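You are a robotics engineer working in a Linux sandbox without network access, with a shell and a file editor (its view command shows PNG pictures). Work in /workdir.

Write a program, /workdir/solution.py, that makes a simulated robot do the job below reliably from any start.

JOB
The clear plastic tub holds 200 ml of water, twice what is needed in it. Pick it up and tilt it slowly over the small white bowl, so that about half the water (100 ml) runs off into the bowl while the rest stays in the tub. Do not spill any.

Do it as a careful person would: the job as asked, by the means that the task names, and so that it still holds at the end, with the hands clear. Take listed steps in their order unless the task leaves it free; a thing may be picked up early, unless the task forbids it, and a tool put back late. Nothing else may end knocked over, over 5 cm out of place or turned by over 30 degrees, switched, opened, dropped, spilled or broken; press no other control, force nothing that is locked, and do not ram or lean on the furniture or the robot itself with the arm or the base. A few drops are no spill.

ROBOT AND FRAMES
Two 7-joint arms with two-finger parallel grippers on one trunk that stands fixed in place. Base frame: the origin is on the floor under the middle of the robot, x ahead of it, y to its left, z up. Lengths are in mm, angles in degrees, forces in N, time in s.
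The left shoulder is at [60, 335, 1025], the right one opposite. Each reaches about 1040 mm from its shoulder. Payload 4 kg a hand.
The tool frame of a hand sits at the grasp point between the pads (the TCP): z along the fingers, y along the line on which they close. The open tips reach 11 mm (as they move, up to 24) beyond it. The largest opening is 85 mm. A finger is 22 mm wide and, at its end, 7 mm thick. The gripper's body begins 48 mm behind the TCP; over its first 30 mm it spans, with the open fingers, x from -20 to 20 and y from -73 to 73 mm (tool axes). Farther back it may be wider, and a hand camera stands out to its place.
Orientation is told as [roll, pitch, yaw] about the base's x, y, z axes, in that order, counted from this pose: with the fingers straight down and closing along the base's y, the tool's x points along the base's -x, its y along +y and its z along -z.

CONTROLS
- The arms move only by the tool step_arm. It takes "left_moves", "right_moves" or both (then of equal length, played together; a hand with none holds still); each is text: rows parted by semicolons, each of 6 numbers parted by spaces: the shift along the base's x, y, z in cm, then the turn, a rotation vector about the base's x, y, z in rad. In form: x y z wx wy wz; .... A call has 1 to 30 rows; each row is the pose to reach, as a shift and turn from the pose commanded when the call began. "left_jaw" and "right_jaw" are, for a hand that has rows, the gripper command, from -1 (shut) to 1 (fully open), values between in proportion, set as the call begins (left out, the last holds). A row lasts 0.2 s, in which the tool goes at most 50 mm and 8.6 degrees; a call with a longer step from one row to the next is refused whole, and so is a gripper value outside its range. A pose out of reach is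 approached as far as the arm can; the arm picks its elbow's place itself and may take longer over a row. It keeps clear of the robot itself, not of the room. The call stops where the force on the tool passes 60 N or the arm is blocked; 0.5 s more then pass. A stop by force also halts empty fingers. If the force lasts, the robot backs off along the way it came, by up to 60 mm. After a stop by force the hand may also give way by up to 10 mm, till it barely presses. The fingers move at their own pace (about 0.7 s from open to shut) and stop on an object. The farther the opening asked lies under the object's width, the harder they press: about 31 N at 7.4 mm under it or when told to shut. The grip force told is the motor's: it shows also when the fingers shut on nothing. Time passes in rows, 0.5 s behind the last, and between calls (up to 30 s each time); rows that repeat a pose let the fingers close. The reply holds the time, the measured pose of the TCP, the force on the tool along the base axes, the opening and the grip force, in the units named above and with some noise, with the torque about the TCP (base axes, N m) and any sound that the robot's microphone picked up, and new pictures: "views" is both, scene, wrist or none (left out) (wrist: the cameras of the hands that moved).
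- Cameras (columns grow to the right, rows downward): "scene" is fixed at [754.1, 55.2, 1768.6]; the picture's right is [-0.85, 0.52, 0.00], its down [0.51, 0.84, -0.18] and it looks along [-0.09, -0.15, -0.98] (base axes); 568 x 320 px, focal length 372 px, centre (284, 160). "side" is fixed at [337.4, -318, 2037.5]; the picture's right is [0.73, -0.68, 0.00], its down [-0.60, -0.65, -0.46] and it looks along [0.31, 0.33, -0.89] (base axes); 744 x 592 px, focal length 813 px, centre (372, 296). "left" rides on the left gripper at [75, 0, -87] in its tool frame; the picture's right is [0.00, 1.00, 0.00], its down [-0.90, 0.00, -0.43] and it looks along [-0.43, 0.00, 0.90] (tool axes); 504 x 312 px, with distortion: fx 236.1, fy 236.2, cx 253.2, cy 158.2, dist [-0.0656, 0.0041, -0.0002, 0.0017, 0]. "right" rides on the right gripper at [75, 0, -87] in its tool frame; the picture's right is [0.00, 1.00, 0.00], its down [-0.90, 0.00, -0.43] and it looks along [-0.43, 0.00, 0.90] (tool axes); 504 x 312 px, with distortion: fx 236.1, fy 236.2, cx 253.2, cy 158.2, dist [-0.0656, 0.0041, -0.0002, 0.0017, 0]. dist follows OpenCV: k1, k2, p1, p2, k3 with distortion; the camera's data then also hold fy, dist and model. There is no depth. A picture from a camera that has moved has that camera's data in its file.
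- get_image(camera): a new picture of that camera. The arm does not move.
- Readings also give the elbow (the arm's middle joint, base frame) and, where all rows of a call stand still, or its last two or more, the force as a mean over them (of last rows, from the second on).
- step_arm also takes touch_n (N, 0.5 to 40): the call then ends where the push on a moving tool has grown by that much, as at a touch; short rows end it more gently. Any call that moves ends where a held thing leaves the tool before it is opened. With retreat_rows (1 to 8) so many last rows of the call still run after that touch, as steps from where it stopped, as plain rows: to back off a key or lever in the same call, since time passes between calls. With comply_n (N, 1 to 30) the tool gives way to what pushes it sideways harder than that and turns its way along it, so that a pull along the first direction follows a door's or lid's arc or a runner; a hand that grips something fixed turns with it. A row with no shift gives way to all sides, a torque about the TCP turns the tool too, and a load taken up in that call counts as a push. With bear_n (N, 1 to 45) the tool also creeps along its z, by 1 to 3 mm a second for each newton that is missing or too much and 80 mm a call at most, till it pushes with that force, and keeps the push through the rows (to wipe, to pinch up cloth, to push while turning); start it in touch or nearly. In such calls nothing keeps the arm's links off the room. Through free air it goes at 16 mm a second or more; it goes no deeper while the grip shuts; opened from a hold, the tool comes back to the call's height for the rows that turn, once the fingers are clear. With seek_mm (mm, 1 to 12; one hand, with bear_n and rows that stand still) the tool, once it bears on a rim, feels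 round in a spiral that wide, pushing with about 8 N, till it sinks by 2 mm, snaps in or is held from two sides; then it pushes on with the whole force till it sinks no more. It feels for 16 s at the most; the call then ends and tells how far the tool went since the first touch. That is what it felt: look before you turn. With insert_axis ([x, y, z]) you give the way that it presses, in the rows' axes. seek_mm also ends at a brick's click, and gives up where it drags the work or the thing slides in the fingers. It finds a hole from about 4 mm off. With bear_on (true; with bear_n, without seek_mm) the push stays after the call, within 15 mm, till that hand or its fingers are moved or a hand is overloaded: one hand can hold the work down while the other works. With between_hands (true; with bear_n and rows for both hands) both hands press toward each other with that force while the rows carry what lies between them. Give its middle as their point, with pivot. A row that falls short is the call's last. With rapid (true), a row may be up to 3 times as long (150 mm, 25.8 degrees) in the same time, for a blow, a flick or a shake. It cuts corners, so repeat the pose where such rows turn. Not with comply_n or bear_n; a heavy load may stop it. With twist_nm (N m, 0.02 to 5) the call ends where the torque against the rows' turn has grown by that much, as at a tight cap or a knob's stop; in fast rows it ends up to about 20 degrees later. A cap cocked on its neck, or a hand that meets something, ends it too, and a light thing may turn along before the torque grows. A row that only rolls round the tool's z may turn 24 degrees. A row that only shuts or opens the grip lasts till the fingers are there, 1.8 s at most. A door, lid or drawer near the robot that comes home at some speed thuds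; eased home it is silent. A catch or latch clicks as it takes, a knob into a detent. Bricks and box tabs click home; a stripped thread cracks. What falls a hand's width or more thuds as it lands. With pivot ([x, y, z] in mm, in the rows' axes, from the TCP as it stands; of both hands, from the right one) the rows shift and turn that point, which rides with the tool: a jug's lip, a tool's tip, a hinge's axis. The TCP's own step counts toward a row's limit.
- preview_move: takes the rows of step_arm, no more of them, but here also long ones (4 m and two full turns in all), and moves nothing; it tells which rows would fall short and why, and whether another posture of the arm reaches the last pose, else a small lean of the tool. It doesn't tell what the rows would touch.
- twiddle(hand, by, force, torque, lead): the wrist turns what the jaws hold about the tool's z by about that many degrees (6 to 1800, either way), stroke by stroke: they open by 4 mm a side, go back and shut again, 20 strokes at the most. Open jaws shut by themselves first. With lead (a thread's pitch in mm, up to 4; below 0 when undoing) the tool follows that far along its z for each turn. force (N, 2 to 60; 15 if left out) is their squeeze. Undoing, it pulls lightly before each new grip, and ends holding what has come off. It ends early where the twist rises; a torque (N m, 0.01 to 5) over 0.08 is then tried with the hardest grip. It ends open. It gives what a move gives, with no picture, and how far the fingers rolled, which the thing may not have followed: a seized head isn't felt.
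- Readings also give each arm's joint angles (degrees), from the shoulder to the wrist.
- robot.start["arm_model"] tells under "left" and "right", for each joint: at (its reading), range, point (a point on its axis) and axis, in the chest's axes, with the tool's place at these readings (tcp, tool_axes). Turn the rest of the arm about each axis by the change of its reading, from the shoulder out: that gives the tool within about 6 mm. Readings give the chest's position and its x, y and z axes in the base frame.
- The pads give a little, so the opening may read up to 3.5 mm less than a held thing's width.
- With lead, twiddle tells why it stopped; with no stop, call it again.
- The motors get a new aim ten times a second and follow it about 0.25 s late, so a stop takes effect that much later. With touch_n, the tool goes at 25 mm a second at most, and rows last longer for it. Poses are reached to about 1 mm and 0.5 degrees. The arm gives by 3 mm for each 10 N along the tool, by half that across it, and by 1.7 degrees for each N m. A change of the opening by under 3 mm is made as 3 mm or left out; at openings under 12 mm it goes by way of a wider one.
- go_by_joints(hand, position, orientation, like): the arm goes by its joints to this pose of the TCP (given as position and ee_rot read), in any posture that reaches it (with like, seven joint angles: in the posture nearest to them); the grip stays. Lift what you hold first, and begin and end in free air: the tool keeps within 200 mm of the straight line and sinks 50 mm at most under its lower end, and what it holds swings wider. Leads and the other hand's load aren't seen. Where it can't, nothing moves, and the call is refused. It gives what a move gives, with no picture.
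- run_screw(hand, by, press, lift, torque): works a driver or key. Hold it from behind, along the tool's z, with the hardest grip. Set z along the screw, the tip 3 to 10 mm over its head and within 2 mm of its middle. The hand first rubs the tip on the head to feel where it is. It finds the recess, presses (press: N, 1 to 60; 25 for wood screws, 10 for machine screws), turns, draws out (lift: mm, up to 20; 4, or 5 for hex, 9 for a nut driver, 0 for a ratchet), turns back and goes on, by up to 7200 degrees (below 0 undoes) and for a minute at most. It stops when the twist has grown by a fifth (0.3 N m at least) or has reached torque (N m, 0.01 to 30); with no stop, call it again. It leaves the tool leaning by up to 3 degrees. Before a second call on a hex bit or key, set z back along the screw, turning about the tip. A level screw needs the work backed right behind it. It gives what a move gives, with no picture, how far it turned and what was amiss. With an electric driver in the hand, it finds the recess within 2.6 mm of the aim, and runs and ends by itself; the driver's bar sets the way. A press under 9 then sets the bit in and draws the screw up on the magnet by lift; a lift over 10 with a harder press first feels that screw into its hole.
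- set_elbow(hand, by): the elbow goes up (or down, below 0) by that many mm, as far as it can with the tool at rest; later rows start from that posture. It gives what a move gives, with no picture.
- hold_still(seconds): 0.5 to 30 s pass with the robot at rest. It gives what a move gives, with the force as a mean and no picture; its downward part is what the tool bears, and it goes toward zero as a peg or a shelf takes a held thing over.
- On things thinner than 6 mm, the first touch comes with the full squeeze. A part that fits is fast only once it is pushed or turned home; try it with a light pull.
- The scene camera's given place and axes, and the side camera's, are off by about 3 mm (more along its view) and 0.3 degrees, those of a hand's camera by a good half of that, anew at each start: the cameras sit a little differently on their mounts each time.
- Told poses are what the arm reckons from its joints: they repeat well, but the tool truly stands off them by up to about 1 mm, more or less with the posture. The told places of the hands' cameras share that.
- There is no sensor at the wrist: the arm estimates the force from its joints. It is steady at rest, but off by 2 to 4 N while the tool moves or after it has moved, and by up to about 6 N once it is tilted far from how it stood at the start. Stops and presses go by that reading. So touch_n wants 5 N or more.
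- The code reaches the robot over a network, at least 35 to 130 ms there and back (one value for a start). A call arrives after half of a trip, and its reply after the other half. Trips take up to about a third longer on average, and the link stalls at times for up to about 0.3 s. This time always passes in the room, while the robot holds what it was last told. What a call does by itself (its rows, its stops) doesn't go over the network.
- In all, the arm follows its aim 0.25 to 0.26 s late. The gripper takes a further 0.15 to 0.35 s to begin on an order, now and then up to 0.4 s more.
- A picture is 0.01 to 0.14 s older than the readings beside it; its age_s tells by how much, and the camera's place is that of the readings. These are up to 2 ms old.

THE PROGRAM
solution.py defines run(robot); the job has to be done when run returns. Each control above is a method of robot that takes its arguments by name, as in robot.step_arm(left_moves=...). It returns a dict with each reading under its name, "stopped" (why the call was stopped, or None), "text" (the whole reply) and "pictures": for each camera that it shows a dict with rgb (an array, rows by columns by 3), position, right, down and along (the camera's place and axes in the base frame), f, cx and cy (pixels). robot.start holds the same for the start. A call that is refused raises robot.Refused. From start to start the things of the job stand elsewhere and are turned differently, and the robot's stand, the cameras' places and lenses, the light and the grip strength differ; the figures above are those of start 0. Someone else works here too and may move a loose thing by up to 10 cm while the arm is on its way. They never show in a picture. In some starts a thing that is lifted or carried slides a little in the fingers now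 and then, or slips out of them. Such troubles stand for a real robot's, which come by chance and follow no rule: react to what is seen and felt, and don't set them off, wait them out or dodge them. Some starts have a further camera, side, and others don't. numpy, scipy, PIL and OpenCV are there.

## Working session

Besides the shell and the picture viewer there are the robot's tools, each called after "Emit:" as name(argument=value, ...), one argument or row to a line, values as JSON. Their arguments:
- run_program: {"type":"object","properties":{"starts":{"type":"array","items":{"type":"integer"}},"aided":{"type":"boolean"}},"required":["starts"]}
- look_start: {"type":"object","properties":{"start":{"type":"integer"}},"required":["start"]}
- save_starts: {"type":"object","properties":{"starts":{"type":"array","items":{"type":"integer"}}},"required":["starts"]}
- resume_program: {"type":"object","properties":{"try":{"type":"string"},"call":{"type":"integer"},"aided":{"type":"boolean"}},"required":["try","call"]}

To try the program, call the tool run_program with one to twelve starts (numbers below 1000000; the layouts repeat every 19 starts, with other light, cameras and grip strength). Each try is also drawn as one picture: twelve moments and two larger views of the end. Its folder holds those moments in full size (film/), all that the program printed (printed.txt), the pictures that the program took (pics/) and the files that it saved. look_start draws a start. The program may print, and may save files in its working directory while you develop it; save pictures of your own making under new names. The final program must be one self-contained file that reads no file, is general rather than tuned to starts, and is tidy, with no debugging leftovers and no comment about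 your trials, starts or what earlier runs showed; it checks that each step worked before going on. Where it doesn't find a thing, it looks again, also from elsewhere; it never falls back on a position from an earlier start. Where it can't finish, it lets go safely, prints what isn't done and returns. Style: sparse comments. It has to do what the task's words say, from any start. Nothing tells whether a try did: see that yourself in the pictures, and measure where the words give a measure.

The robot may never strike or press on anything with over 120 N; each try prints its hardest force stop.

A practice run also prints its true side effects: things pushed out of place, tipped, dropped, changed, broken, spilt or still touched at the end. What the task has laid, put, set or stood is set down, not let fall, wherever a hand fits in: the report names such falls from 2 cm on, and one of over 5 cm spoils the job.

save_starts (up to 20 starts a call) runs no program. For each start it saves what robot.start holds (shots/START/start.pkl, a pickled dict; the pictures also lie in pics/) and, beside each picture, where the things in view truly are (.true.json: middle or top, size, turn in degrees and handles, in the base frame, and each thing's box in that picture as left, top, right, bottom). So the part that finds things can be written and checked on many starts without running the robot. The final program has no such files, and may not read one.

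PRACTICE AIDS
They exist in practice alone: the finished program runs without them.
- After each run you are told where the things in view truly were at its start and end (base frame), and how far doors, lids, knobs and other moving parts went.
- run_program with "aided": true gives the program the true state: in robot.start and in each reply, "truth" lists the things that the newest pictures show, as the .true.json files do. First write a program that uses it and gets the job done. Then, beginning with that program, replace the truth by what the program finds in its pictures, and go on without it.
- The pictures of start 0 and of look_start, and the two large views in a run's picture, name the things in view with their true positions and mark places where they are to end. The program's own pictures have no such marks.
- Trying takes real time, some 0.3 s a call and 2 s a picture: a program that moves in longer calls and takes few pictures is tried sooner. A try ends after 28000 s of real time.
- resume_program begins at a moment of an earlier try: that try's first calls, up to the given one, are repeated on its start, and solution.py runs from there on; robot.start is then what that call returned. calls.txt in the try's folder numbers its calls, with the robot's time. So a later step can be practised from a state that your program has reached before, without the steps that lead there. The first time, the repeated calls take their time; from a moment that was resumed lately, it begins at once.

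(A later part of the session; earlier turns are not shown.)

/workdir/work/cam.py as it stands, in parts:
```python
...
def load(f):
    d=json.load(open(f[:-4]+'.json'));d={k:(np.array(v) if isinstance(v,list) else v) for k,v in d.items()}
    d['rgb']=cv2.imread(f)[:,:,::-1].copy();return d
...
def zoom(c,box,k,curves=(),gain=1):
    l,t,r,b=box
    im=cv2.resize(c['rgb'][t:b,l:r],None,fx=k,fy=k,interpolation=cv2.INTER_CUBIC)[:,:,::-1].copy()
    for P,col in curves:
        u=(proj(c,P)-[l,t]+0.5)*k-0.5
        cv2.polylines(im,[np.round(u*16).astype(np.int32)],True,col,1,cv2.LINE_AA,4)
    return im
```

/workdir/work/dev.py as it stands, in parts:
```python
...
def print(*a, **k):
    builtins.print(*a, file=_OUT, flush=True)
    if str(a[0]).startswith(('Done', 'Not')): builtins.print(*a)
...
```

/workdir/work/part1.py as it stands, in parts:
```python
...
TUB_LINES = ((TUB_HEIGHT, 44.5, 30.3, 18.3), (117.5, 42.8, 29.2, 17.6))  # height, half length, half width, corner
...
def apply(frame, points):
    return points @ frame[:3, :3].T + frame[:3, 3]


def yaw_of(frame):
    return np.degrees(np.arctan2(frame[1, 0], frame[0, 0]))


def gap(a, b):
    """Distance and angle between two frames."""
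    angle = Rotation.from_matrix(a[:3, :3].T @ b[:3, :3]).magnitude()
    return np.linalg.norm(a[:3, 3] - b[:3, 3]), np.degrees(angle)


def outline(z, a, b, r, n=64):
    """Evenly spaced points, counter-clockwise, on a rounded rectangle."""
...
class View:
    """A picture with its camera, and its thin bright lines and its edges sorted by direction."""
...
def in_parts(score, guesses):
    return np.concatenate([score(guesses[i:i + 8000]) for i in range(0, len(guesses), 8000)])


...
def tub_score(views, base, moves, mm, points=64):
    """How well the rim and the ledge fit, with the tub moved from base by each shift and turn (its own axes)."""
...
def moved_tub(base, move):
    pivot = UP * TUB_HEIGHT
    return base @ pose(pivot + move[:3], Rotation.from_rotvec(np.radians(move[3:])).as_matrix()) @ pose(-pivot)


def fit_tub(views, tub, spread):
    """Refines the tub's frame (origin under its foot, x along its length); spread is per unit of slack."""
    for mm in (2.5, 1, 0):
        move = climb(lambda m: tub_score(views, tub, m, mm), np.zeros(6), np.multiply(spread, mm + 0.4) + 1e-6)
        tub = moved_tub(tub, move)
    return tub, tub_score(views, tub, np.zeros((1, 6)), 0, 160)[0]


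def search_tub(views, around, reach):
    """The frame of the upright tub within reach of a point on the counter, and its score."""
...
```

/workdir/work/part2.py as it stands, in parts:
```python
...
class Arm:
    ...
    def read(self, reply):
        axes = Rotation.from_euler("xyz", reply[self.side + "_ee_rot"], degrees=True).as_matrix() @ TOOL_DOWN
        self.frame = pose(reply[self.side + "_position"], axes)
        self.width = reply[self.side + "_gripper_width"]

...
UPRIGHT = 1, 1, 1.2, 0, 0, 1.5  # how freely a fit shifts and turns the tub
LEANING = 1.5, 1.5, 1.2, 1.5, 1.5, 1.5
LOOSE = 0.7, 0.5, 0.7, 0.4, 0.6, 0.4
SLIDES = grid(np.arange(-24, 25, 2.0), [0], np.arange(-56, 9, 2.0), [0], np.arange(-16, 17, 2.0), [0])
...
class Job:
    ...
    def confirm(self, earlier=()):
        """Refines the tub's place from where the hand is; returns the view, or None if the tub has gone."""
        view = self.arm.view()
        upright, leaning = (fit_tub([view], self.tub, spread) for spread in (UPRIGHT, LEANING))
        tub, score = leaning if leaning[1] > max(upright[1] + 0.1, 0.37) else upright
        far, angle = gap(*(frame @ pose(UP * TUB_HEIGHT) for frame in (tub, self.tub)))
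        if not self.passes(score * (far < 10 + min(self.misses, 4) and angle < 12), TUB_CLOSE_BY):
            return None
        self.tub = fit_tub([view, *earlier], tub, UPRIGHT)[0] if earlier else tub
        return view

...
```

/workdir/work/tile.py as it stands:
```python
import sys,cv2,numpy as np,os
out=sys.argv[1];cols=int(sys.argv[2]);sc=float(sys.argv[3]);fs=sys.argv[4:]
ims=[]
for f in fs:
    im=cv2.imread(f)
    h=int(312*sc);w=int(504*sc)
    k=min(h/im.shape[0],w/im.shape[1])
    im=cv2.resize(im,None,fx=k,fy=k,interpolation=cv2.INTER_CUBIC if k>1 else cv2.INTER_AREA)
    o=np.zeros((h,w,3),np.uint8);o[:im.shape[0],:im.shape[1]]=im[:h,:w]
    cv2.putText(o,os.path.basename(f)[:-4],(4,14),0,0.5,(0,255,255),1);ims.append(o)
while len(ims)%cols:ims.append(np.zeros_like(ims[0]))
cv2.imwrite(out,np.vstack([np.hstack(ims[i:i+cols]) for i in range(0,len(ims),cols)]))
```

```bash
cd /workdir && cat > work/stat4.py <<'E'
import sys,glob,json,pickle
from multiprocessing import Pool
exec(open('work/part1.py').read()+open('work/part2.py').read())
cv2.setNumThreads(1)
def one(d):
    out=[]
    log=pickle.load(open(d+'/log.pkl','rb'))
    holds=[e for e in log if e[0]=='hold']
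    for i,(_,cam,frame,held) in enumerate(holds):
        v=[View(cam)];exp=frame@held
        if tub_score(v,exp,np.zeros((1,6)),0)[0]>0.24:continue
        sc=in_parts(lambda m: tub_score(v, exp, m, 1.5), SLIDES)
        far=np.linalg.norm(SLIDES[:,:3],axis=1)>8
        k=np.argmax(np.where(far,sc,-9))
        st=fit_tub(v,exp,LOOSE)[1];f=fit_tub(v,moved_tub(exp,SLIDES[k]),LOOSE)
        out.append(f'{d[5:]:14s} {i:2d} coarse near {sc[~far].max():.2f} far {sc[k]:.2f} fine stayed {st:.2f} false {f[1]:.2f} at {gap(f[0],exp)[0]:.0f}mm {SLIDES[k][[0,2,4]]}')
    return out
if __name__=='__main__':
    with Pool(2) as p:
        for o in p.imap(one,sorted(glob.glob('runs/01[0145]_start*'))):
            for l in o:print(l,flush=True)
E
OMP_NUM_THREADS=1 OPENBLAS_NUM_THREADS=1 timeout 570 python work/stat4.py
```

```text
011_start64     3 coarse near 0.22 far 0.19 fine stayed 0.34 false 0.21 at 14mm [14.  0.  4.]
011_start68     0 coarse near 0.25 far 0.21 fine stayed 0.39 false 0.30 at 12mm [22.  2. 10.]
011_start68     1 coarse near 0.29 far 0.21 fine stayed 0.39 false 0.24 at 5mm [14. -2.  6.]
011_start68     3 coarse near 0.25 far 0.23 fine stayed 0.39 false 0.30 at 10mm [24.  0.  8.]
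011_start68     4 coarse near 0.27 far 0.21 fine stayed 0.37 false 0.18 at 5mm [14.  0.  4.]
011_start68     5 coarse near 0.25 far 0.23 fine stayed 0.30 false 0.20 at 5mm [16. -2.  6.]
011_start71     0 coarse near 0.25 far 0.17 fine stayed 0.32 false 0.16 at 6mm [12.  0.  6.]
011_start71     1 coarse near 0.25 far 0.19 fine stayed 0.32 false 0.20 at 11mm [12.  0.  6.]
014_start1013   0 coarse near 0.28 far 0.25 fine stayed 0.42 false 0.25 at 8mm [16. -2.  2.]
014_start1013   1 coarse near 0.27 far 0.21 fine stayed 0.34 false 0.21 at 6mm [12.  0.  6.]
014_start1013   4 coarse near 0.24 far 0.19 fine stayed 0.27 false 0.16 at 4mm [14.  0.  2.]
014_start1016   0 coarse near 0.34 far 0.31 fine stayed 0.57 false 0.32 at 34mm [10. -4.  2.]
014_start1016   2 coarse near 0.32 far 0.23 fine stayed 0.45 false 0.28 at 5mm [16. -2.  2.]
014_start1021   0 coarse near 0.22 far 0.17 fine stayed 0.31 false 0.18 at 5mm [12.  0.  6.]
014_start1021   3 coarse near 0.26 far 0.20 fine stayed 0.35 false 0.20 at 1mm [10.  0.  6.]
014_start45     0 coarse near 0.28 far 0.24 fine stayed 0.35 false 0.26 at 13mm [14.  0.  2.]
014_start54     0 coarse near 0.26 far 0.21 fine stayed 0.34 false 0.22 at 5mm [16. -2.  4.]
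014_start54     1 coarse near 0.27 far 0.22 fine stayed 0.35 false 0.26 at 3mm [14.  0.  6.]
014_start54     3 coarse near 0.27 far 0.23 fine stayed 0.34 false 0.17 at 12mm [16. -2.  6.]
014_start68     0 coarse near 0.30 far 0.24 fine stayed 0.41 false 0.28 at 8mm [18.  0.  6.]
015_start1013   0 coarse near 0.29 far 0.24 fine stayed 0.45 false 0.30 at 3mm [14. -2.  4.]
015_start1013   1 coarse near 0.25 far 0.20 fine stayed 0.38 false 0.19 at 8mm [14. -2.  4.]
015_start1013   2 coarse near 0.23 far 0.18 fine stayed 0.32 false 0.20 at 10mm [12.  0.  4.]
015_start1016   0 coarse near 0.32 far 0.28 fine stayed 0.48 false 0.31 at 7mm [14. -2.  4.]
015_start1016   1 coarse near 0.31 far 0.25 fine stayed 0.45 false 0.29 at 10mm [16. -2.  2.]
015_start1021   0 coarse near 0.20 far 0.17 fine stayed 0.32 false 0.15 at 13mm [20.  2. 12.]
015_start1021   1 coarse near 0.23 far 0.17 fine stayed 0.31 false 0.16 at 1mm [12.  0.  6.]
015_start1021   2 coarse near 0.24 far 0.18 fine stayed 0.30 false 0.18 at 17mm [14.  0.  2.]
015_start1021   3 coarse near 0.26 far 0.20 fine stayed 0.33 false 0.22 at 15mm [14.  0.  4.]
015_start64     0 coarse near 0.26 far 0.23 fine stayed 0.32 false 0.22 at 14mm [14.  0.  2.]
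015_start68     0 coarse near 0.27 far 0.22 fine stayed 0.40 false 0.26 at 10mm [20.  0.  6.]
015_start68     1 coarse near 0.25 far 0.18 fine stayed 0.34 false 0.20 at 11mm [12.  0.  4.]
```

Emit:
run_program(
  starts=[2000,2001,2002,2003,2004,2005,2006,2007,2008,2009],
)

```text
start 2000: the program ran to its end; ended at 119 s after 59 calls; force stops 0; side effects: none; picture: runs/016_start2000/film.png
truly, at the start (base frame, mm): food tub middle [846.0, 63.0, 867.0], turned 20.0 degrees; small bowl middle [855.0, -90.0, 821.0], turned -108.0 degrees
truly, at the end (base frame, mm): food tub middle [847.0, 62.0, 867.0], turned 20.0 degrees; small bowl middle [855.0, -90.0, 821.0], turned -108.0 degrees; cup peg middle [992.0, 148.0, 886.0], turned -90.0 degrees; vacuum flask middle [1073.0, 159.0, 967.0], turned 153.0 degrees; deep plate middle [1111.0, -45.0, 941.0], turned -86.0 degrees; flask cap middle [1080.0, 103.0, 849.0], turned -90.0 degrees
truly, parts that move: top sink drawer slides from 0 (shut) to 340 (open) mm: 0 at the start, 0 to 0 on the way, 0 at the end; right burner knob turns from 0 (shut) to 150 (open) degrees: 0 at the start, 0 to 0 on the way, 0 at the end; drip tray spout turns from -30 (shut) to 30 (open) degrees: -0 at the start, -0 to -0 on the way, -0 at the end; middle sink drawer slides from 0 (shut) to 340 (open) mm: 0 at the start, 0 to 0 on the way, 0 at the end; heater spout turns from 0 (shut) to 16 (open) degrees: 0 at the start, 0 to 0 on the way, 0 at the end
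Done. About 101 ml were poured and 101 ml are in the tub.

start 2001: the program ran to its end; ended at 154 s after 77 calls; force stops 0; side effects: none; picture: runs/016_start2001/film.png
truly, at the start (base frame, mm): food tub middle [872.0, 68.0, 867.0], turned 83.0 degrees; small bowl middle [942.0, -93.0, 821.0], turned -5.0 degrees
truly, at the end (base frame, mm): food tub middle [889.0, 65.0, 867.0], turned 25.0 degrees; small bowl middle [942.0, -93.0, 821.0], turned -5.0 degrees; cup peg middle [1042.0, 148.0, 886.0], turned -90.0 degrees; heater spout middle [1220.0, -267.0, 940.0], turned to 0.0 degrees (shut 0.0, open 16.0); drip tray spout middle [1152.0, -160.0, 805.0], turned to -0.0 degrees (shut -30.0, open 30.0); vacuum flask middle [1123.0, 159.0, 967.0], turned 153.0 degrees; deep plate middle [1161.0, -45.0, 941.0], turned -86.0 degrees
truly, parts that move: heater spout turns from 0 (shut) to 16 (open) degrees: 0 at the start, 0 to 0 on the way, 0 at the end; water temperature dial turns from -55 (shut) to 55 (open) degrees: -15 at the start, -15 to -15 on the way, -15 at the end; drip tray spout turns from -30 (shut) to 30 (open) degrees: -0 at the start, -0 to -0 on the way, -0 at the end; top sink drawer slides from 0 (shut) to 340 (open) mm: 0 at the start, 0 to 0 on the way, 0 at the end; right burner knob turns from 0 (shut) to 150 (open) degrees: 0 at the start, 0 to 0 on the way, 0 at the end; middle sink drawer slides from 0 (shut) to 340 (open) mm: 0 at the start, 0 to 0 on the way, 0 at the end
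Done. About 101 ml were poured and 102 ml are in the tub.

start 2002: the program ran to its end; ended at 120 s after 65 calls; force stops 0; side effects: none; picture: runs/016_start2002/film.png
truly, at the start (base frame, mm): food tub middle [847.0, 104.0, 867.0], turned -31.0 degrees; small bowl middle [819.0, -63.0, 821.0], turned 53.0 degrees
truly, at the end (base frame, mm): food tub middle [847.0, 104.0, 867.0], turned -32.0 degrees; small bowl middle [819.0, -63.0, 821.0], turned 53.0 degrees; cup peg middle [942.0, 148.0, 886.0], turned -90.0 degrees; vacuum flask middle [1023.0, 159.0, 967.0], turned 153.0 degrees; flask cap middle [1030.0, 103.0, 849.0], turned -90.0 degrees; right burner knob middle [754.0, 311.0, 625.0], turned to 0.0 degrees (shut 0.0, open 150.0); dish rack middle [1070.0, 32.0, 903.0], turned -90.0 degrees; deep plate middle [1061.0, -45.0, 941.0], turned -86.0 degrees; heater spout middle [1120.0, -267.0, 940.0], turned to 0.0 degrees (shut 0.0, open 16.0); drip tray spout middle [1052.0, -160.0, 805.0], turned to -0.0 degrees (shut -30.0, open 30.0); drip tray middle [1060.0, 30.0, 817.0], turned -90.0 degrees; top sink drawer middle [914.0, 30.0, 666.0], slid to 0.0 (shut 0.0, open 340.0)
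truly, parts that move: heater spout turns from 0 (shut) to 16 (open) degrees: 0 at the start, 0 to 0 on the way, 0 at the end; drip tray spout turns from -30 (shut) to 30 (open) degrees: -0 at the start, -0 to -0 on the way, -0 at the end; top sink drawer slides from 0 (shut) to 340 (open) mm: 0 at the start, 0 to 0 on the way, 0 at the end; right burner knob turns from 0 (shut) to 150 (open) degrees: 0 at the start, 0 to 0 on the way, 0 at the end; middle sink drawer slides from 0 (shut) to 340 (open) mm: 0 at the start, 0 to 0 on the way, 0 at the end; water temperature dial turns from -55 (shut) to 55 (open) degrees: -15 at the start, -15 to -15 on the way, -15 at the end
Done. About 100 ml were poured and 102 ml are in the tub.

start 2003: the program ran to its end; ended at 133 s after 69 calls; force stops 0; side effects: none; picture: runs/016_start2003/film.png
truly, at the start (base frame, mm): food tub middle [908.0, 158.0, 867.0], turned 38.0 degrees; small bowl middle [918.0, -38.0, 821.0], turned -108.0 degrees
truly, at the end (base frame, mm): food tub middle [908.0, 159.0, 867.0], turned 39.0 degrees; small bowl middle [918.0, -38.0, 821.0], turned -108.0 degrees; cup peg middle [1042.0, 198.0, 886.0], turned -90.0 degrees; vacuum flask middle [1123.0, 209.0, 967.0], turned 153.0 degrees; deep plate middle [1161.0, 5.0, 941.0], turned -86.0 degrees; flask cap middle [1130.0, 153.0, 849.0], turned -90.0 degrees; dish rack middle [1170.0, 82.0, 903.0], turned -90.0 degrees; deep plate middle [1200.0, 6.0, 943.0], turned -87.0 degrees; top sink drawer middle [1014.0, 80.0, 666.0], slid to 0.0 (shut 0.0, open 340.0); drip tray middle [1160.0, 80.0, 817.0], turned -90.0 degrees; heater spout middle [1220.0, -217.0, 940.0], turned to 0.0 degrees (shut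 0.0, open 16.0)
truly, parts that move: heater spout turns from 0 (shut) to 16 (open) degrees: 0 at the start, 0 to 0 on the way, 0 at the end; top sink drawer slides from 0 (shut) to 340 (open) mm: 0 at the start, 0 to 0 on the way, 0 at the end; right burner knob turns from 0 (shut) to 150 (open) degrees: 0 at the start, 0 to 0 on the way, 0 at the end; drip tray spout turns from -30 (shut) to 30 (open) degrees: -0 at the start, -0 to -0 on the way, -0 at the end; middle sink drawer slides from 0 (shut) to 340 (open) mm: 0 at the start, 0 to 0 on the way, 0 at the end
Done. About 112 ml were poured and 87 ml are in the tub.

start 2004: the program ran to its end; ended at 155 s after 83 calls; force stops 0; side effects: none; picture: runs/016_start2004/film.png
truly, at the start (base frame, mm): food tub middle [920.0, 141.0, 867.0], turned -108.0 degrees; small bowl middle [867.0, -78.0, 821.0], turned 122.0 degrees
truly, at the end (base frame, mm): food tub middle [906.0, 140.0, 867.0], turned -147.0 degrees; small bowl middle [867.0, -78.0, 821.0], turned 122.0 degrees; cup peg middle [992.0, 148.0, 886.0], turned -90.0 degrees; vacuum flask middle [1073.0, 159.0, 967.0], turned 153.0 degrees; deep plate middle [1111.0, -45.0, 941.0], turned -86.0 degrees; flask cap middle [1080.0, 103.0, 849.0], turned -90.0 degrees; dish rack middle [1120.0, 32.0, 903.0], turned -90.0 degrees; deep plate middle [1150.0, -44.0, 943.0], turned -87.0 degrees; drip tray middle [1110.0, 30.0, 817.0], turned -90.0 degrees; top sink drawer middle [964.0, 30.0, 666.0], slid to 0.0 (shut 0.0, open 340.0); heater spout middle [1170.0, -267.0, 940.0], turned to 0.0 degrees (shut 0.0, open 16.0)
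truly, parts that move: heater spout turns from 0 (shut) to 16 (open) degrees: 0 at the start, 0 to 0 on the way, 0 at the end; top sink drawer slides from 0 (shut) to 340 (open) mm: 0 at the start, 0 to 0 on the way, 0 at the end; right burner knob turns from 0 (shut) to 150 (open) degrees: 0 at the start, 0 to 0 on the way, 0 at the end; drip tray spout turns from -30 (shut) to 30 (open) degrees: -0 at the start, -0 to -0 on the way, -0 at the end; water temperature dial turns from -55 (shut) to 55 (open) degrees: -15 at the start, -15 to -15 on the way, -15 at the end; spray trigger turns from 0 (shut) to 24 (open) degrees: -0 at the start, -0 to -0 on the way, -0 at the end; middle sink drawer slides from 0 (shut) to 340 (open) mm: 0 at the start, 0 to 0 on the way, 0 at the end
Done. About 93 ml were poured and 108 ml are in the tub.

start 2005: the program ran to its end; ended at 142 s after 71 calls; force stops 0; side effects: none; picture: runs/016_start2005/film.png
truly, at the start (base frame, mm): food tub middle [841.0, 128.0, 867.0], turned 96.0 degrees; small bowl middle [904.0, -27.0, 821.0], turned 173.0 degrees
truly, at the end (base frame, mm): food tub middle [855.0, 132.0, 867.0], turned 131.0 degrees; small bowl middle [904.0, -27.0, 821.0], turned 173.0 degrees; cup peg middle [992.0, 148.0, 886.0], turned -90.0 degrees; vacuum flask middle [1073.0, 160.0, 967.0], turned 153.0 degrees; deep plate middle [1111.0, -45.0, 941.0], turned -86.0 degrees; heater spout middle [1170.0, -267.0, 940.0], turned to 0.0 degrees (shut 0.0, open 16.0); right burner knob middle [804.0, 312.0, 625.0], turned to 0.0 degrees (shut 0.0, open 150.0); drip tray spout middle [1102.0, -159.0, 805.0], turned to -0.0 degrees (shut -30.0, open 30.0); flask cap middle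 [1080.0, 103.0, 849.0], turned -90.0 degrees; deep plate middle [1150.0, -44.0, 943.0], turned -87.0 degrees
truly, parts that move: heater spout turns from 0 (shut) to 16 (open) degrees: 0 at the start, 0 to 0 on the way, 0 at the end; drip tray spout turns from -30 (shut) to 30 (open) degrees: -0 at the start, -0 to -0 on the way, -0 at the end; top sink drawer slides from 0 (shut) to 340 (open) mm: 0 at the start, 0 to 0 on the way, 0 at the end; right burner knob turns from 0 (shut) to 150 (open) degrees: 0 at the start, 0 to 0 on the way, 0 at the end; middle sink drawer slides from 0 (shut) to 340 (open) mm: 0 at the start, 0 to 0 on the way, 0 at the end
Done. About 110 ml were poured and 93 ml are in the tub.

start 2006: the program ran to its end; ended at 124 s after 71 calls; force stops 0; side effects: none; picture: runs/016_start2006/film.png
truly, at the start (base frame, mm): food tub middle [912.0, 154.0, 867.0], turned 172.0 degrees; small bowl middle [885.0, -71.0, 821.0], turned -128.0 degrees
truly, at the end (base frame, mm): food tub middle [912.0, 154.0, 867.0], turned 171.0 degrees; small bowl middle [885.0, -71.0, 821.0], turned -128.0 degrees; cup peg middle [992.0, 148.0, 886.0], turned -90.0 degrees; vacuum flask middle [1073.0, 160.0, 967.0], turned 153.0 degrees; flask cap middle [1080.0, 103.0, 849.0], turned -90.0 degrees; heater spout middle [1170.0, -267.0, 940.0], turned to 0.0 degrees (shut 0.0, open 16.0); right burner knob middle [804.0, 312.0, 625.0], turned to 0.0 degrees (shut 0.0, open 150.0); dish rack middle [1120.0, 32.0, 903.0], turned -90.0 degrees; deep plate middle [1111.0, -45.0, 941.0], turned -86.0 degrees; drip tray spout middle [1102.0, -159.0, 805.0], turned to -0.0 degrees (shut -30.0, open 30.0); top sink drawer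 middle [964.0, 30.0, 666.0], slid to 0.0 (shut 0.0, open 340.0); drip tray middle [1110.0, 31.0, 817.0], turned -90.0 degrees
truly, parts that move: heater spout turns from 0 (shut) to 16 (open) degrees: 0 at the start, 0 to 0 on the way, 0 at the end; drip tray spout turns from -30 (shut) to 30 (open) degrees: -0 at the start, -0 to -0 on the way, -0 at the end; top sink drawer slides from 0 (shut) to 340 (open) mm: 0 at the start, 0 to 0 on the way, 0 at the end; right burner knob turns from 0 (shut) to 150 (open) degrees: 0 at the start, 0 to 0 on the way, 0 at the end; middle sink drawer slides from 0 (shut) to 340 (open) mm: 0 at the start, 0 to 0 on the way, 0 at the end
Done. About 109 ml were poured and 89 ml are in the tub.

start 2007: the program ran to its end; ended at 151 s after 79 calls; force stops 0; side effects: none; picture: runs/016_start2007/film.png
truly, at the start (base frame, mm): food tub middle [814.0, 142.0, 867.0], turned -70.0 degrees; small bowl middle [844.0, -7.0, 821.0], turned 102.0 degrees
truly, at the end (base frame, mm): food tub middle [820.0, 142.0, 867.0], turned -42.0 degrees; small bowl middle [844.0, -7.0, 821.0], turned 102.0 degrees; cup peg middle [942.0, 148.0, 886.0], turned -90.0 degrees; vacuum flask middle [1023.0, 159.0, 967.0], turned 153.0 degrees; deep plate middle [1061.0, -45.0, 941.0], turned -86.0 degrees; right burner knob middle [754.0, 311.0, 625.0], turned to 0.0 degrees (shut 0.0, open 150.0); flask cap middle [1030.0, 103.0, 849.0], turned -90.0 degrees; drip tray spout middle [1052.0, -160.0, 805.0], turned to -0.0 degrees (shut -30.0, open 30.0); heater spout middle [1120.0, -267.0, 940.0], turned to 0.0 degrees (shut 0.0, open 16.0); deep plate middle [1100.0, -44.0, 943.0], turned -87.0 degrees
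truly, parts that move: drip tray spout turns from -30 (shut) to 30 (open) degrees: -0 at the start, -0 to -0 on the way, -0 at the end; heater spout turns from 0 (shut) to 16 (open) degrees: 0 at the start, 0 to 0 on the way, 0 at the end; top sink drawer slides from 0 (shut) to 340 (open) mm: 0 at the start, 0 to 0 on the way, 0 at the end; right burner knob turns from 0 (shut) to 150 (open) degrees: 0 at the start, 0 to 0 on the way, 0 at the end; middle sink drawer slides from 0 (shut) to 340 (open) mm: 0 at the start, 0 to 0 on the way, 0 at the end
Done. About 105 ml were poured and 94 ml are in the tub.

start 2008: the program ran to its end; ended at 149 s after 77 calls; force stops 0; side effects: none; picture: runs/016_start2008/film.png
truly, at the start (base frame, mm): food tub middle [849.0, 141.0, 867.0], turned -104.0 degrees; small bowl middle [910.0, -44.0, 821.0], turned -169.0 degrees
truly, at the end (base frame, mm): food tub middle [859.0, 136.0, 867.0], turned -153.0 degrees; small bowl middle [910.0, -44.0, 821.0], turned -169.0 degrees; cup peg middle [992.0, 148.0, 886.0], turned -90.0 degrees; vacuum flask middle [1073.0, 159.0, 967.0], turned 153.0 degrees; deep plate middle [1111.0, -45.0, 941.0], turned -86.0 degrees; heater spout middle [1170.0, -267.0, 940.0], turned to 0.0 degrees (shut 0.0, open 16.0); flask cap middle [1080.0, 103.0, 849.0], turned -90.0 degrees; drip tray spout middle [1102.0, -160.0, 805.0], turned to -0.0 degrees (shut -30.0, open 30.0); deep plate middle [1150.0, -44.0, 943.0], turned -87.0 degrees; dish rack middle [1120.0, 32.0, 903.0], turned -90.0 degrees; top sink drawer middle [964.0, 30.0, 666.0], slid to 0.0 (shut 0.0, open 340.0)
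truly, parts that move: heater spout turns from 0 (shut) to 16 (open) degrees: 0 at the start, 0 to 0 on the way, 0 at the end; drip tray spout turns from -30 (shut) to 30 (open) degrees: -0 at the start, -0 to -0 on the way, -0 at the end; top sink drawer slides from 0 (shut) to 340 (open) mm: 0 at the start, 0 to 0 on the way, 0 at the end; right burner knob turns from 0 (shut) to 150 (open) degrees: 0 at the start, 0 to 0 on the way, 0 at the end; middle sink drawer slides from 0 (shut) to 340 (open) mm: 0 at the start, 0 to 0 on the way, 0 at the end
Done. About 105 ml were poured and 96 ml are in the tub.

start 2009: the program ran to its end; ended at 156 s after 83 calls; force stops 0; side effects: none; picture: runs/016_start2009/film.png
truly, at the start (base frame, mm): food tub middle [833.0, 148.0, 867.0], turned -88.0 degrees; small bowl middle [867.0, -84.0, 821.0], turned 180.0 degrees
truly, at the end (base frame, mm): food tub middle [849.0, 149.0, 867.0], turned -45.0 degrees; small bowl middle [867.0, -84.0, 821.0], turned 180.0 degrees; cup peg middle [992.0, 148.0, 886.0], turned -90.0 degrees; vacuum flask middle [1073.0, 159.0, 967.0], turned 153.0 degrees; right burner knob middle [804.0, 311.0, 625.0], turned to 0.0 degrees (shut 0.0, open 150.0); flask cap middle [1080.0, 103.0, 849.0], turned -90.0 degrees; heater spout middle [1170.0, -267.0, 940.0], turned to 0.0 degrees (shut 0.0, open 16.0)
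truly, parts that move: heater spout turns from 0 (shut) to 16 (open) degrees: 0 at the start, 0 to 0 on the way, 0 at the end; right burner knob turns from 0 (shut) to 150 (open) degrees: 0 at the start, 0 to 0 on the way, 0 at the end; top sink drawer slides from 0 (shut) to 340 (open) mm: 0 at the start, 0 to 0 on the way, 0 at the end; drip tray spout turns from -30 (shut) to 30 (open) degrees: -0 at the start, -0 to -0 on the way, -0 at the end
Done. About 100 ml were poured and 104 ml are in the tub.
```

```bash
cd /workdir; python work/verify.py 016 work/v16.png 2000 2001 2002 2003 2004 2005 2006 2007 2008 2009; python - <<'E'
import glob,cv2,numpy as np
T=[]
for s in range(2000,2010):
    f=sorted(glob.glob(f'runs/016_start{s}/pics/*_right.png'))[-1]
    im=cv2.resize(cv2.imread(f)[40:230,150:350],None,fx=1.44,fy=1.44,interpolation=cv2.INTER_CUBIC);cv2.putText(im,str(s),(4,14),0,.5,(0,255,0),1);T.append(im)
cv2.imwrite('work/b16.png',np.vstack([np.hstack(T[:5]),np.hstack(T[5:])]))
E
```

```text
2000 tub [846.  61. 799.] yaw 20 level 27.25 ml 102
2001 tub [889.  64. 804.] yaw 25 level 27.25 ml 102
2002 tub [847. 104. 799.] yaw -32 level 27.25 ml 102
2003 tub [908. 160. 799.] yaw 39 level 23.75 ml 87
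2004 tub [905. 138. 800.] yaw 32 level 28.75 ml 108
2005 tub [856. 129. 800.] yaw -50 level 25.25 ml 93
2006 tub [914. 153. 798.] yaw -9 level 24.25 ml 89
2007 tub [818. 143. 801.] yaw -42 level 25.5 ml 94
2008 tub [861. 135. 800.] yaw 27 level 26.25 ml 97
2009 tub [852. 149. 798.] yaw -44 level 27.75 ml 104
26.87552121658082 51.15199615199615
```

View /workdir/work/v16.png

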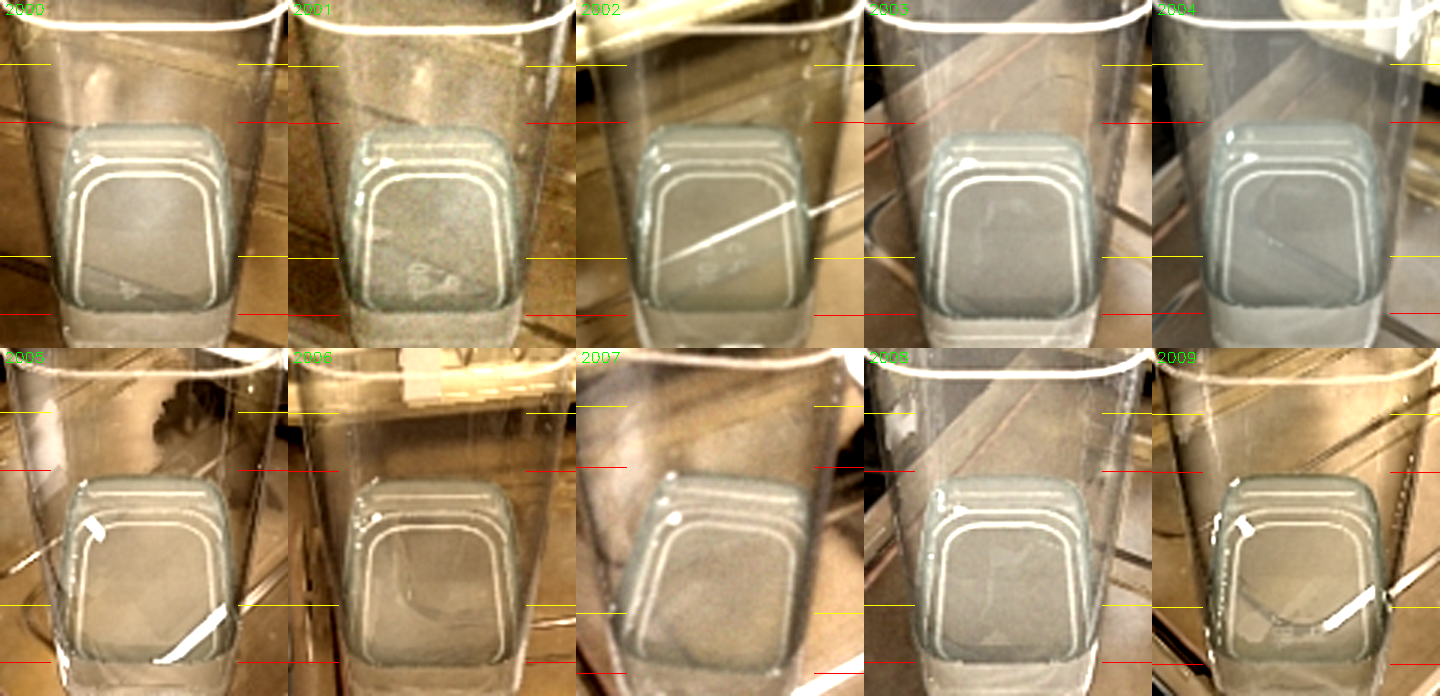

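View /workdir/work/b16.png

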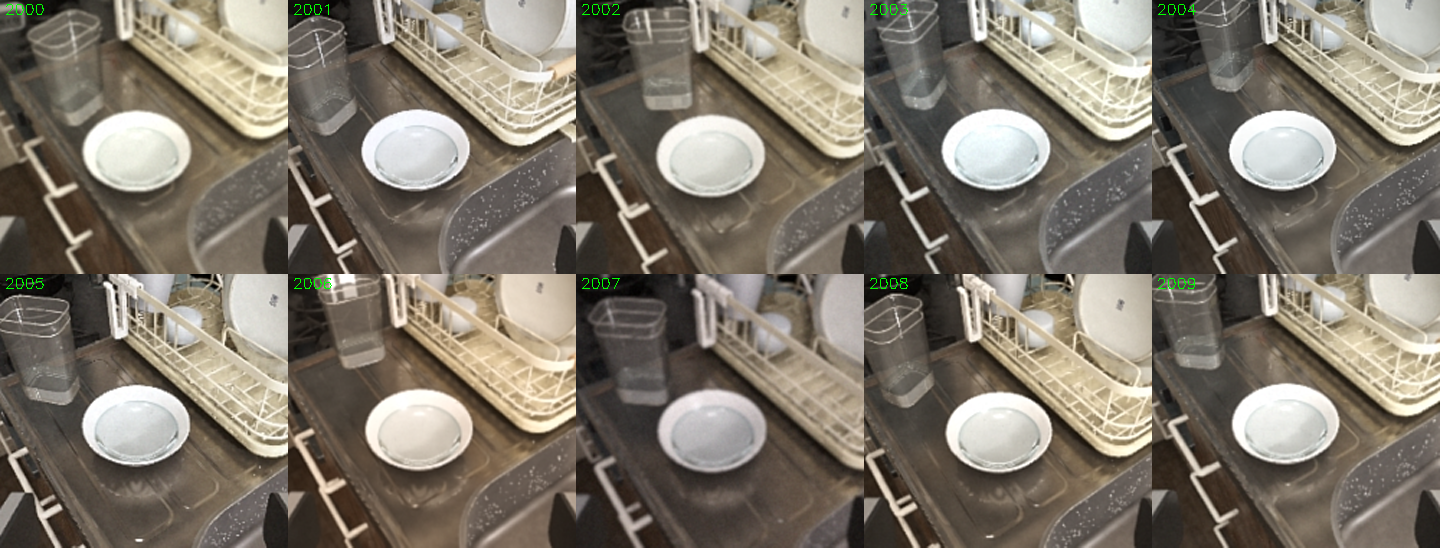

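```bash
cd /workdir && cat > work/seq.py <<'E'
import sys,glob,json,numpy as np
for d in sys.argv[1:]:
    o=[]
    for f in sorted(glob.glob(d+'/pics/*_left.json'))[1:]:
        c=json.load(open(f));a=np.array(c['along']);r=np.array(c['right']);dn=np.array(c['down'])
        z=0.9*a-0.43*dn;x=-0.43*a-0.9*dn;p=np.array(c['position'])-75*x+87*z
        o.append('%s (%.0f %.0f %.0f y%.0f p%.0f)'%(f[-13:-10],*p,np.degrees(np.arctan2(z[1],z[0])),-np.degrees(np.arcsin(z[2]))))
    print(d,' '.join(o))
E
python work/seq.py runs/016_start2007; sed -n '55,80p' runs/016_start2007/calls.txt | tr '\n' ';'; python work/tile.py work/t1.png 3 0.9 $(ls runs/016_start2007/pics/*_left.png | tail -6)
```

```text
runs/016_start2007 007 (712 127 1097 y-15 p50) 012 (734 164 1021 y-15 p50) 014 (792 182 986 y19 p38) 027 (745 163 1021 y-15 p50) 030 (730 228 996 y-42 p15) 032 (755 206 893 y-45 p15) 035 (811 153 871 y-43 p15) 039 (811 153 901 y-42 p15) 043 (805 132 903 y-26 p15) 047 (808 102 911 y-15 p27) 051 (810 80 907 y3 p33) 056 (810 79 898 y10 p33) 060 (810 77 898 y12 p32) 065 (811 76 900 y13 p32) 069 (805 131 902 y-25 p14) 073 (811 152 901 y-42 p15) 083 (738 164 1020 y-15 p50) 085 (729 227 997 y-42 p15) 092 (739 124 1022 y-15 p50) 095 (729 226 997 y-43 p15) 097 (750 188 884 y-33 p15)
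55 109.6 s step_arm;56 109.7 s get_image;57 112.4 s step_arm;58 113.9 s step_arm;59 115.8 s step_arm;60 118.4 s step_arm;61 120.3 s step_arm;62 120.3 s get_image;63 123.9 s step_arm;64 124.0 s get_image;65 128.1 s step_arm;66 128.1 s get_image;67 130.1 s step_arm;68 132.6 s step_arm;69 134.3 s step_arm;70 134.4 s get_image;71 137.4 s step_arm;72 137.5 s get_image;73 141.7 s step_arm;74 141.8 s get_image;75 144.7 s step_arm;76 144.8 s get_image;77 146.8 s step_arm;78 149.3 s step_arm;79 151.1 s step_arm;
```

View /workdir/work/t1.png

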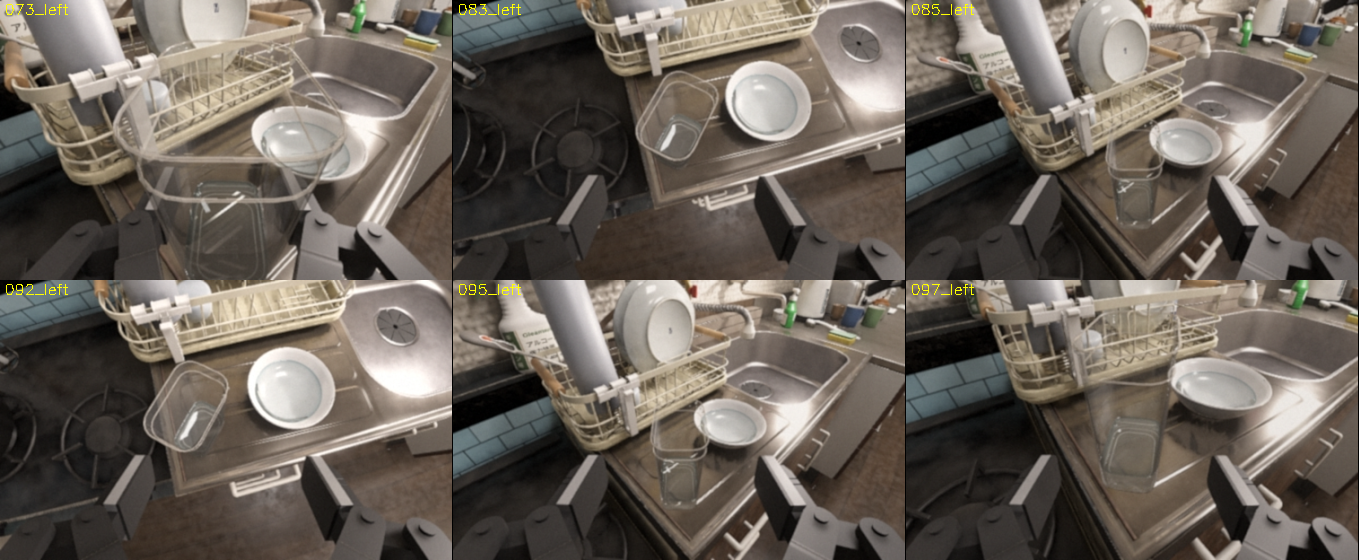

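```bash
cd /workdir && cat > work/r2007.py <<'E'
exec(open('work/part1.py').read()+open('work/part2.py').read())
exec(open('work/cam.py').read())
d='runs/016_start2007/pics/'
def D(t,s):return '%s y%.1f t%.1f sc%.2f'%((t[:3,3]).round(1),yaw_of(t),np.degrees(np.arccos(min(1,t[2,2]))),s)
ims=[]
for seq in (('027','030','032','035'),('083','085'),('092','095','097')):
    t,s=search_tub([View(load(d+seq[0]+'_left.png'))],np.array([820,142,800.5]),130);print('top',D(t,s));t0=t
    for n in seq[1:]:
        c=load(d+n+'_left.png');v=View(c)
        u,l=(fit_tub([v],t,sp) for sp in (UPRIGHT,LEANING))
        print('  ',n,'upright',D(*u),'| leaning',D(*l),'| at top pose %.2f'%tub_score([v],t0,np.zeros((1,6)),0,160)[0])
        t=l[0] if l[1]>max(u[1]+.1,.37) else u[0]
        if n in('030','085','095'):
            ims.append(np.vstack([zoom(c,(205,135,310,215),4),zoom(c,(205,135,310,215),4,[(apply(t,outline(*L)),(0,0,255)) for L in TUB_LINES]+[(apply(t0,outline(*L)),(0,255,0)) for L in TUB_LINES])]))
cv2.imwrite('work/t1.png',np.hstack(ims))
E
python work/r2007.py
```

```text
top [819.4 145.4 801.1] y-42.8 t0.0 sc0.56
   030 upright [819.1 145.6 798.9] y-41.9 t0.0 sc0.24 | leaning [820.2 154.9 795.6] y-40.0 t4.3 sc0.24 | at top pose 0.15
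   032 upright [818.7 145.6 800.1] y-42.3 t0.0 sc0.25 | leaning [813.4 144.6 800.2] y-41.8 t2.4 sc0.26 | at top pose 0.17
   035 upright [818.9 145.4 800.6] y-42.7 t0.0 sc0.29 | leaning [818.6 145.7 800.6] y-42.7 t0.1 sc0.30 | at top pose 0.11
top [818.8 144.  801.4] y-42.4 t0.0 sc0.57
   085 upright [824.6 139.9 791.2] y-33.1 t0.0 sc0.22 | leaning [824.2 150.5 794.7] y-38.5 t3.8 sc0.25 | at top pose 0.16
top [819.1 144.2 801.5] y-42.2 t0.0 sc0.56
   095 upright [824.  141.3 792.9] y-33.1 t0.0 sc0.21 | leaning [831.7 143.  791.4] y-35.7 t3.4 sc0.24 | at top pose 0.15
   097 upright [818.4 143.4 800.8] y-42.6 t0.0 sc0.26 | leaning [817.7 144.3 800.9] y-42.1 t0.3 sc0.27 | at top pose 0.11
```

View /workdir/work/t1.png

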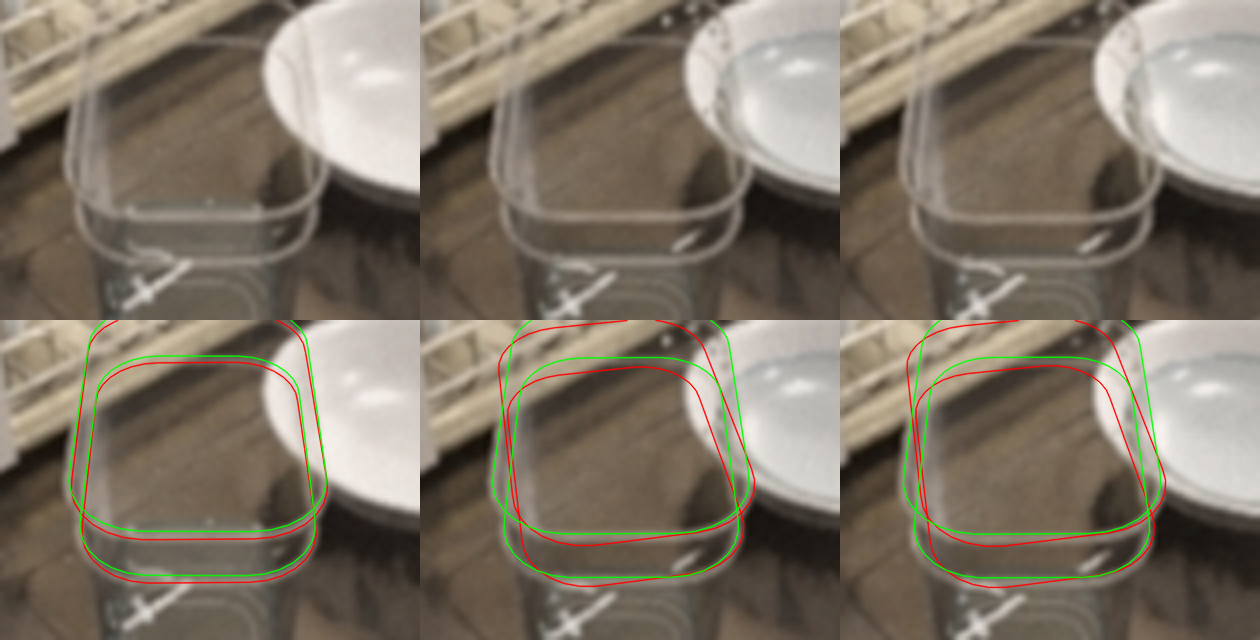

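```bash
cd /workdir && python - <<'E'
p=open('work/part1.py').read()
def rep(a,b):
    global p
    assert p.count(a)==1,a
    p=p.replace(a,b)
rep('def fit_tub(views, tub, spread):','def fit_tub(views, tub, spread, slacks=(2.5, 1, 0)):')
rep('    for mm in (2.5, 1, 0):\n','    for mm in slacks:\n')
open('work/part1.py','w').write(p)
E
cat > work/stat5.py <<'E'
import sys,glob,json
from multiprocessing import Pool
exec(open('work/part1.py').read()+open('work/part2.py').read())
exec(open('work/cam.py').read())
cv2.setNumThreads(1)
def hp(c):
    z=0.9*c['along']-0.43*c['down'];return -np.degrees(np.arcsin(z[2]))
def one(d):
    rows=[]
    C=[(f[-12:-9],load(f)) for f in sorted(glob.glob(d+'/pics/*_left.png'))[2:]]
    for i,(n,c) in enumerate(C[:-1]):
        if abs(hp(c)-50)<3 and hp(C[i+1][1])<45:
            hit=c['position']+c['along']*(870-c['position'][2])/c['along'][2]
            t0,s=search_tub([View(c)],np.r_[hit[:2],800.5],110);t=t0
            for n2,c2 in C[i+1:i+(2 if hp(C[i+1][1])>30 else 3)]:
                if hp(c2)>45:break
                v=View(c2)
                a=fit_tub([v],t,UPRIGHT);b=fit_tub([v],t,UPRIGHT,(1,0))
                rows.append((d[5:],n2,a[1],*gap(a[0],t0),b[1],*gap(b[0],t0)))
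                t=a[0] if a[1]>b[1]+.02 else b[0]
    return rows
if __name__=='__main__':
    with Pool(2) as p:R=sum(p.map(one,sorted(glob.glob('runs/01[2-6]_start*')),1),[])
    A=np.array([r[2:] for r in R]);print(len(A))
    for r in R:
        if abs(r[2]-r[5])>.015 or max(r[4],r[7])>3 or max(r[2],r[5])<.26:print(r[0],r[1],'coarse %.2f %.1fmm %.1fdeg | fine %.2f %.1fmm %.1fdeg'%r[2:])
E
OMP_NUM_THREADS=1 OPENBLAS_NUM_THREADS=1 timeout 575 python work/stat5.py
```

```text
220
012_start1000 030 coarse 0.25 2.0mm 0.3deg | fine 0.25 2.0mm 0.3deg
014_start45 078 coarse 0.26 4.1mm 0.6deg | fine 0.25 4.0mm 0.6deg
015_start64 017 coarse 0.25 2.5mm 0.6deg | fine 0.25 2.4mm 0.6deg
016_start2007 030 coarse 0.23 2.8mm 1.7deg | fine 0.23 2.8mm 1.7deg
016_start2007 032 coarse 0.25 1.2mm 0.4deg | fine 0.25 1.1mm 0.4deg
016_start2007 085 coarse 0.22 12.2mm 9.2deg | fine 0.24 2.5mm 0.8deg
016_start2007 095 coarse 0.21 11.2mm 9.2deg | fine 0.24 6.8mm 0.2deg
```

```bash
cd /workdir && python - <<'E'
p=open('work/part2.py').read()
def rep(a,b):
    global p
    assert p.count(a)==1,a
    p=p.replace(a,b)
rep('''        upright, leaning = (fit_tub([view], self.tub, spread) for spread in (UPRIGHT, LEANING))
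        tub, score = leaning if leaning[1] > max(upright[1] + 0.1, 0.37) else upright
''','''        stayed = fit_tub([view], self.tub, UPRIGHT, slacks=(1, 0))
        nudged, leaning = (fit_tub([view], self.tub, spread) for spread in (UPRIGHT, LEANING))
        upright = nudged if nudged[1] > stayed[1] + 0.02 else stayed
        tub, score = leaning if leaning[1] > max(upright[1] + 0.1, 0.37) else upright
''')
open('work/part2.py','w').write(p)
E
cat work/part1.py work/part2.py > solution.py; cp solution.py work/final_v3.py; python -c "import ast;ast.parse(open('solution.py').read())"; awk 'length>120' solution.py; diff work/final_v2.py solution.py; md5sum solution.py
```

```text
209c209
< def fit_tub(views, tub, spread):
---
> def fit_tub(views, tub, spread, slacks=(2.5, 1, 0)):
211c211
<     for mm in (2.5, 1, 0):
---
>     for mm in slacks:
496c496,498
<         upright, leaning = (fit_tub([view], self.tub, spread) for spread in (UPRIGHT, LEANING))
---
>         stayed = fit_tub([view], self.tub, UPRIGHT, slacks=(1, 0))
>         nudged, leaning = (fit_tub([view], self.tub, spread) for spread in (UPRIGHT, LEANING))
>         upright = nudged if nudged[1] > stayed[1] + 0.02 else stayed
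fedf9e47b7d49b8c428ab1adebde525f  solution.py
```

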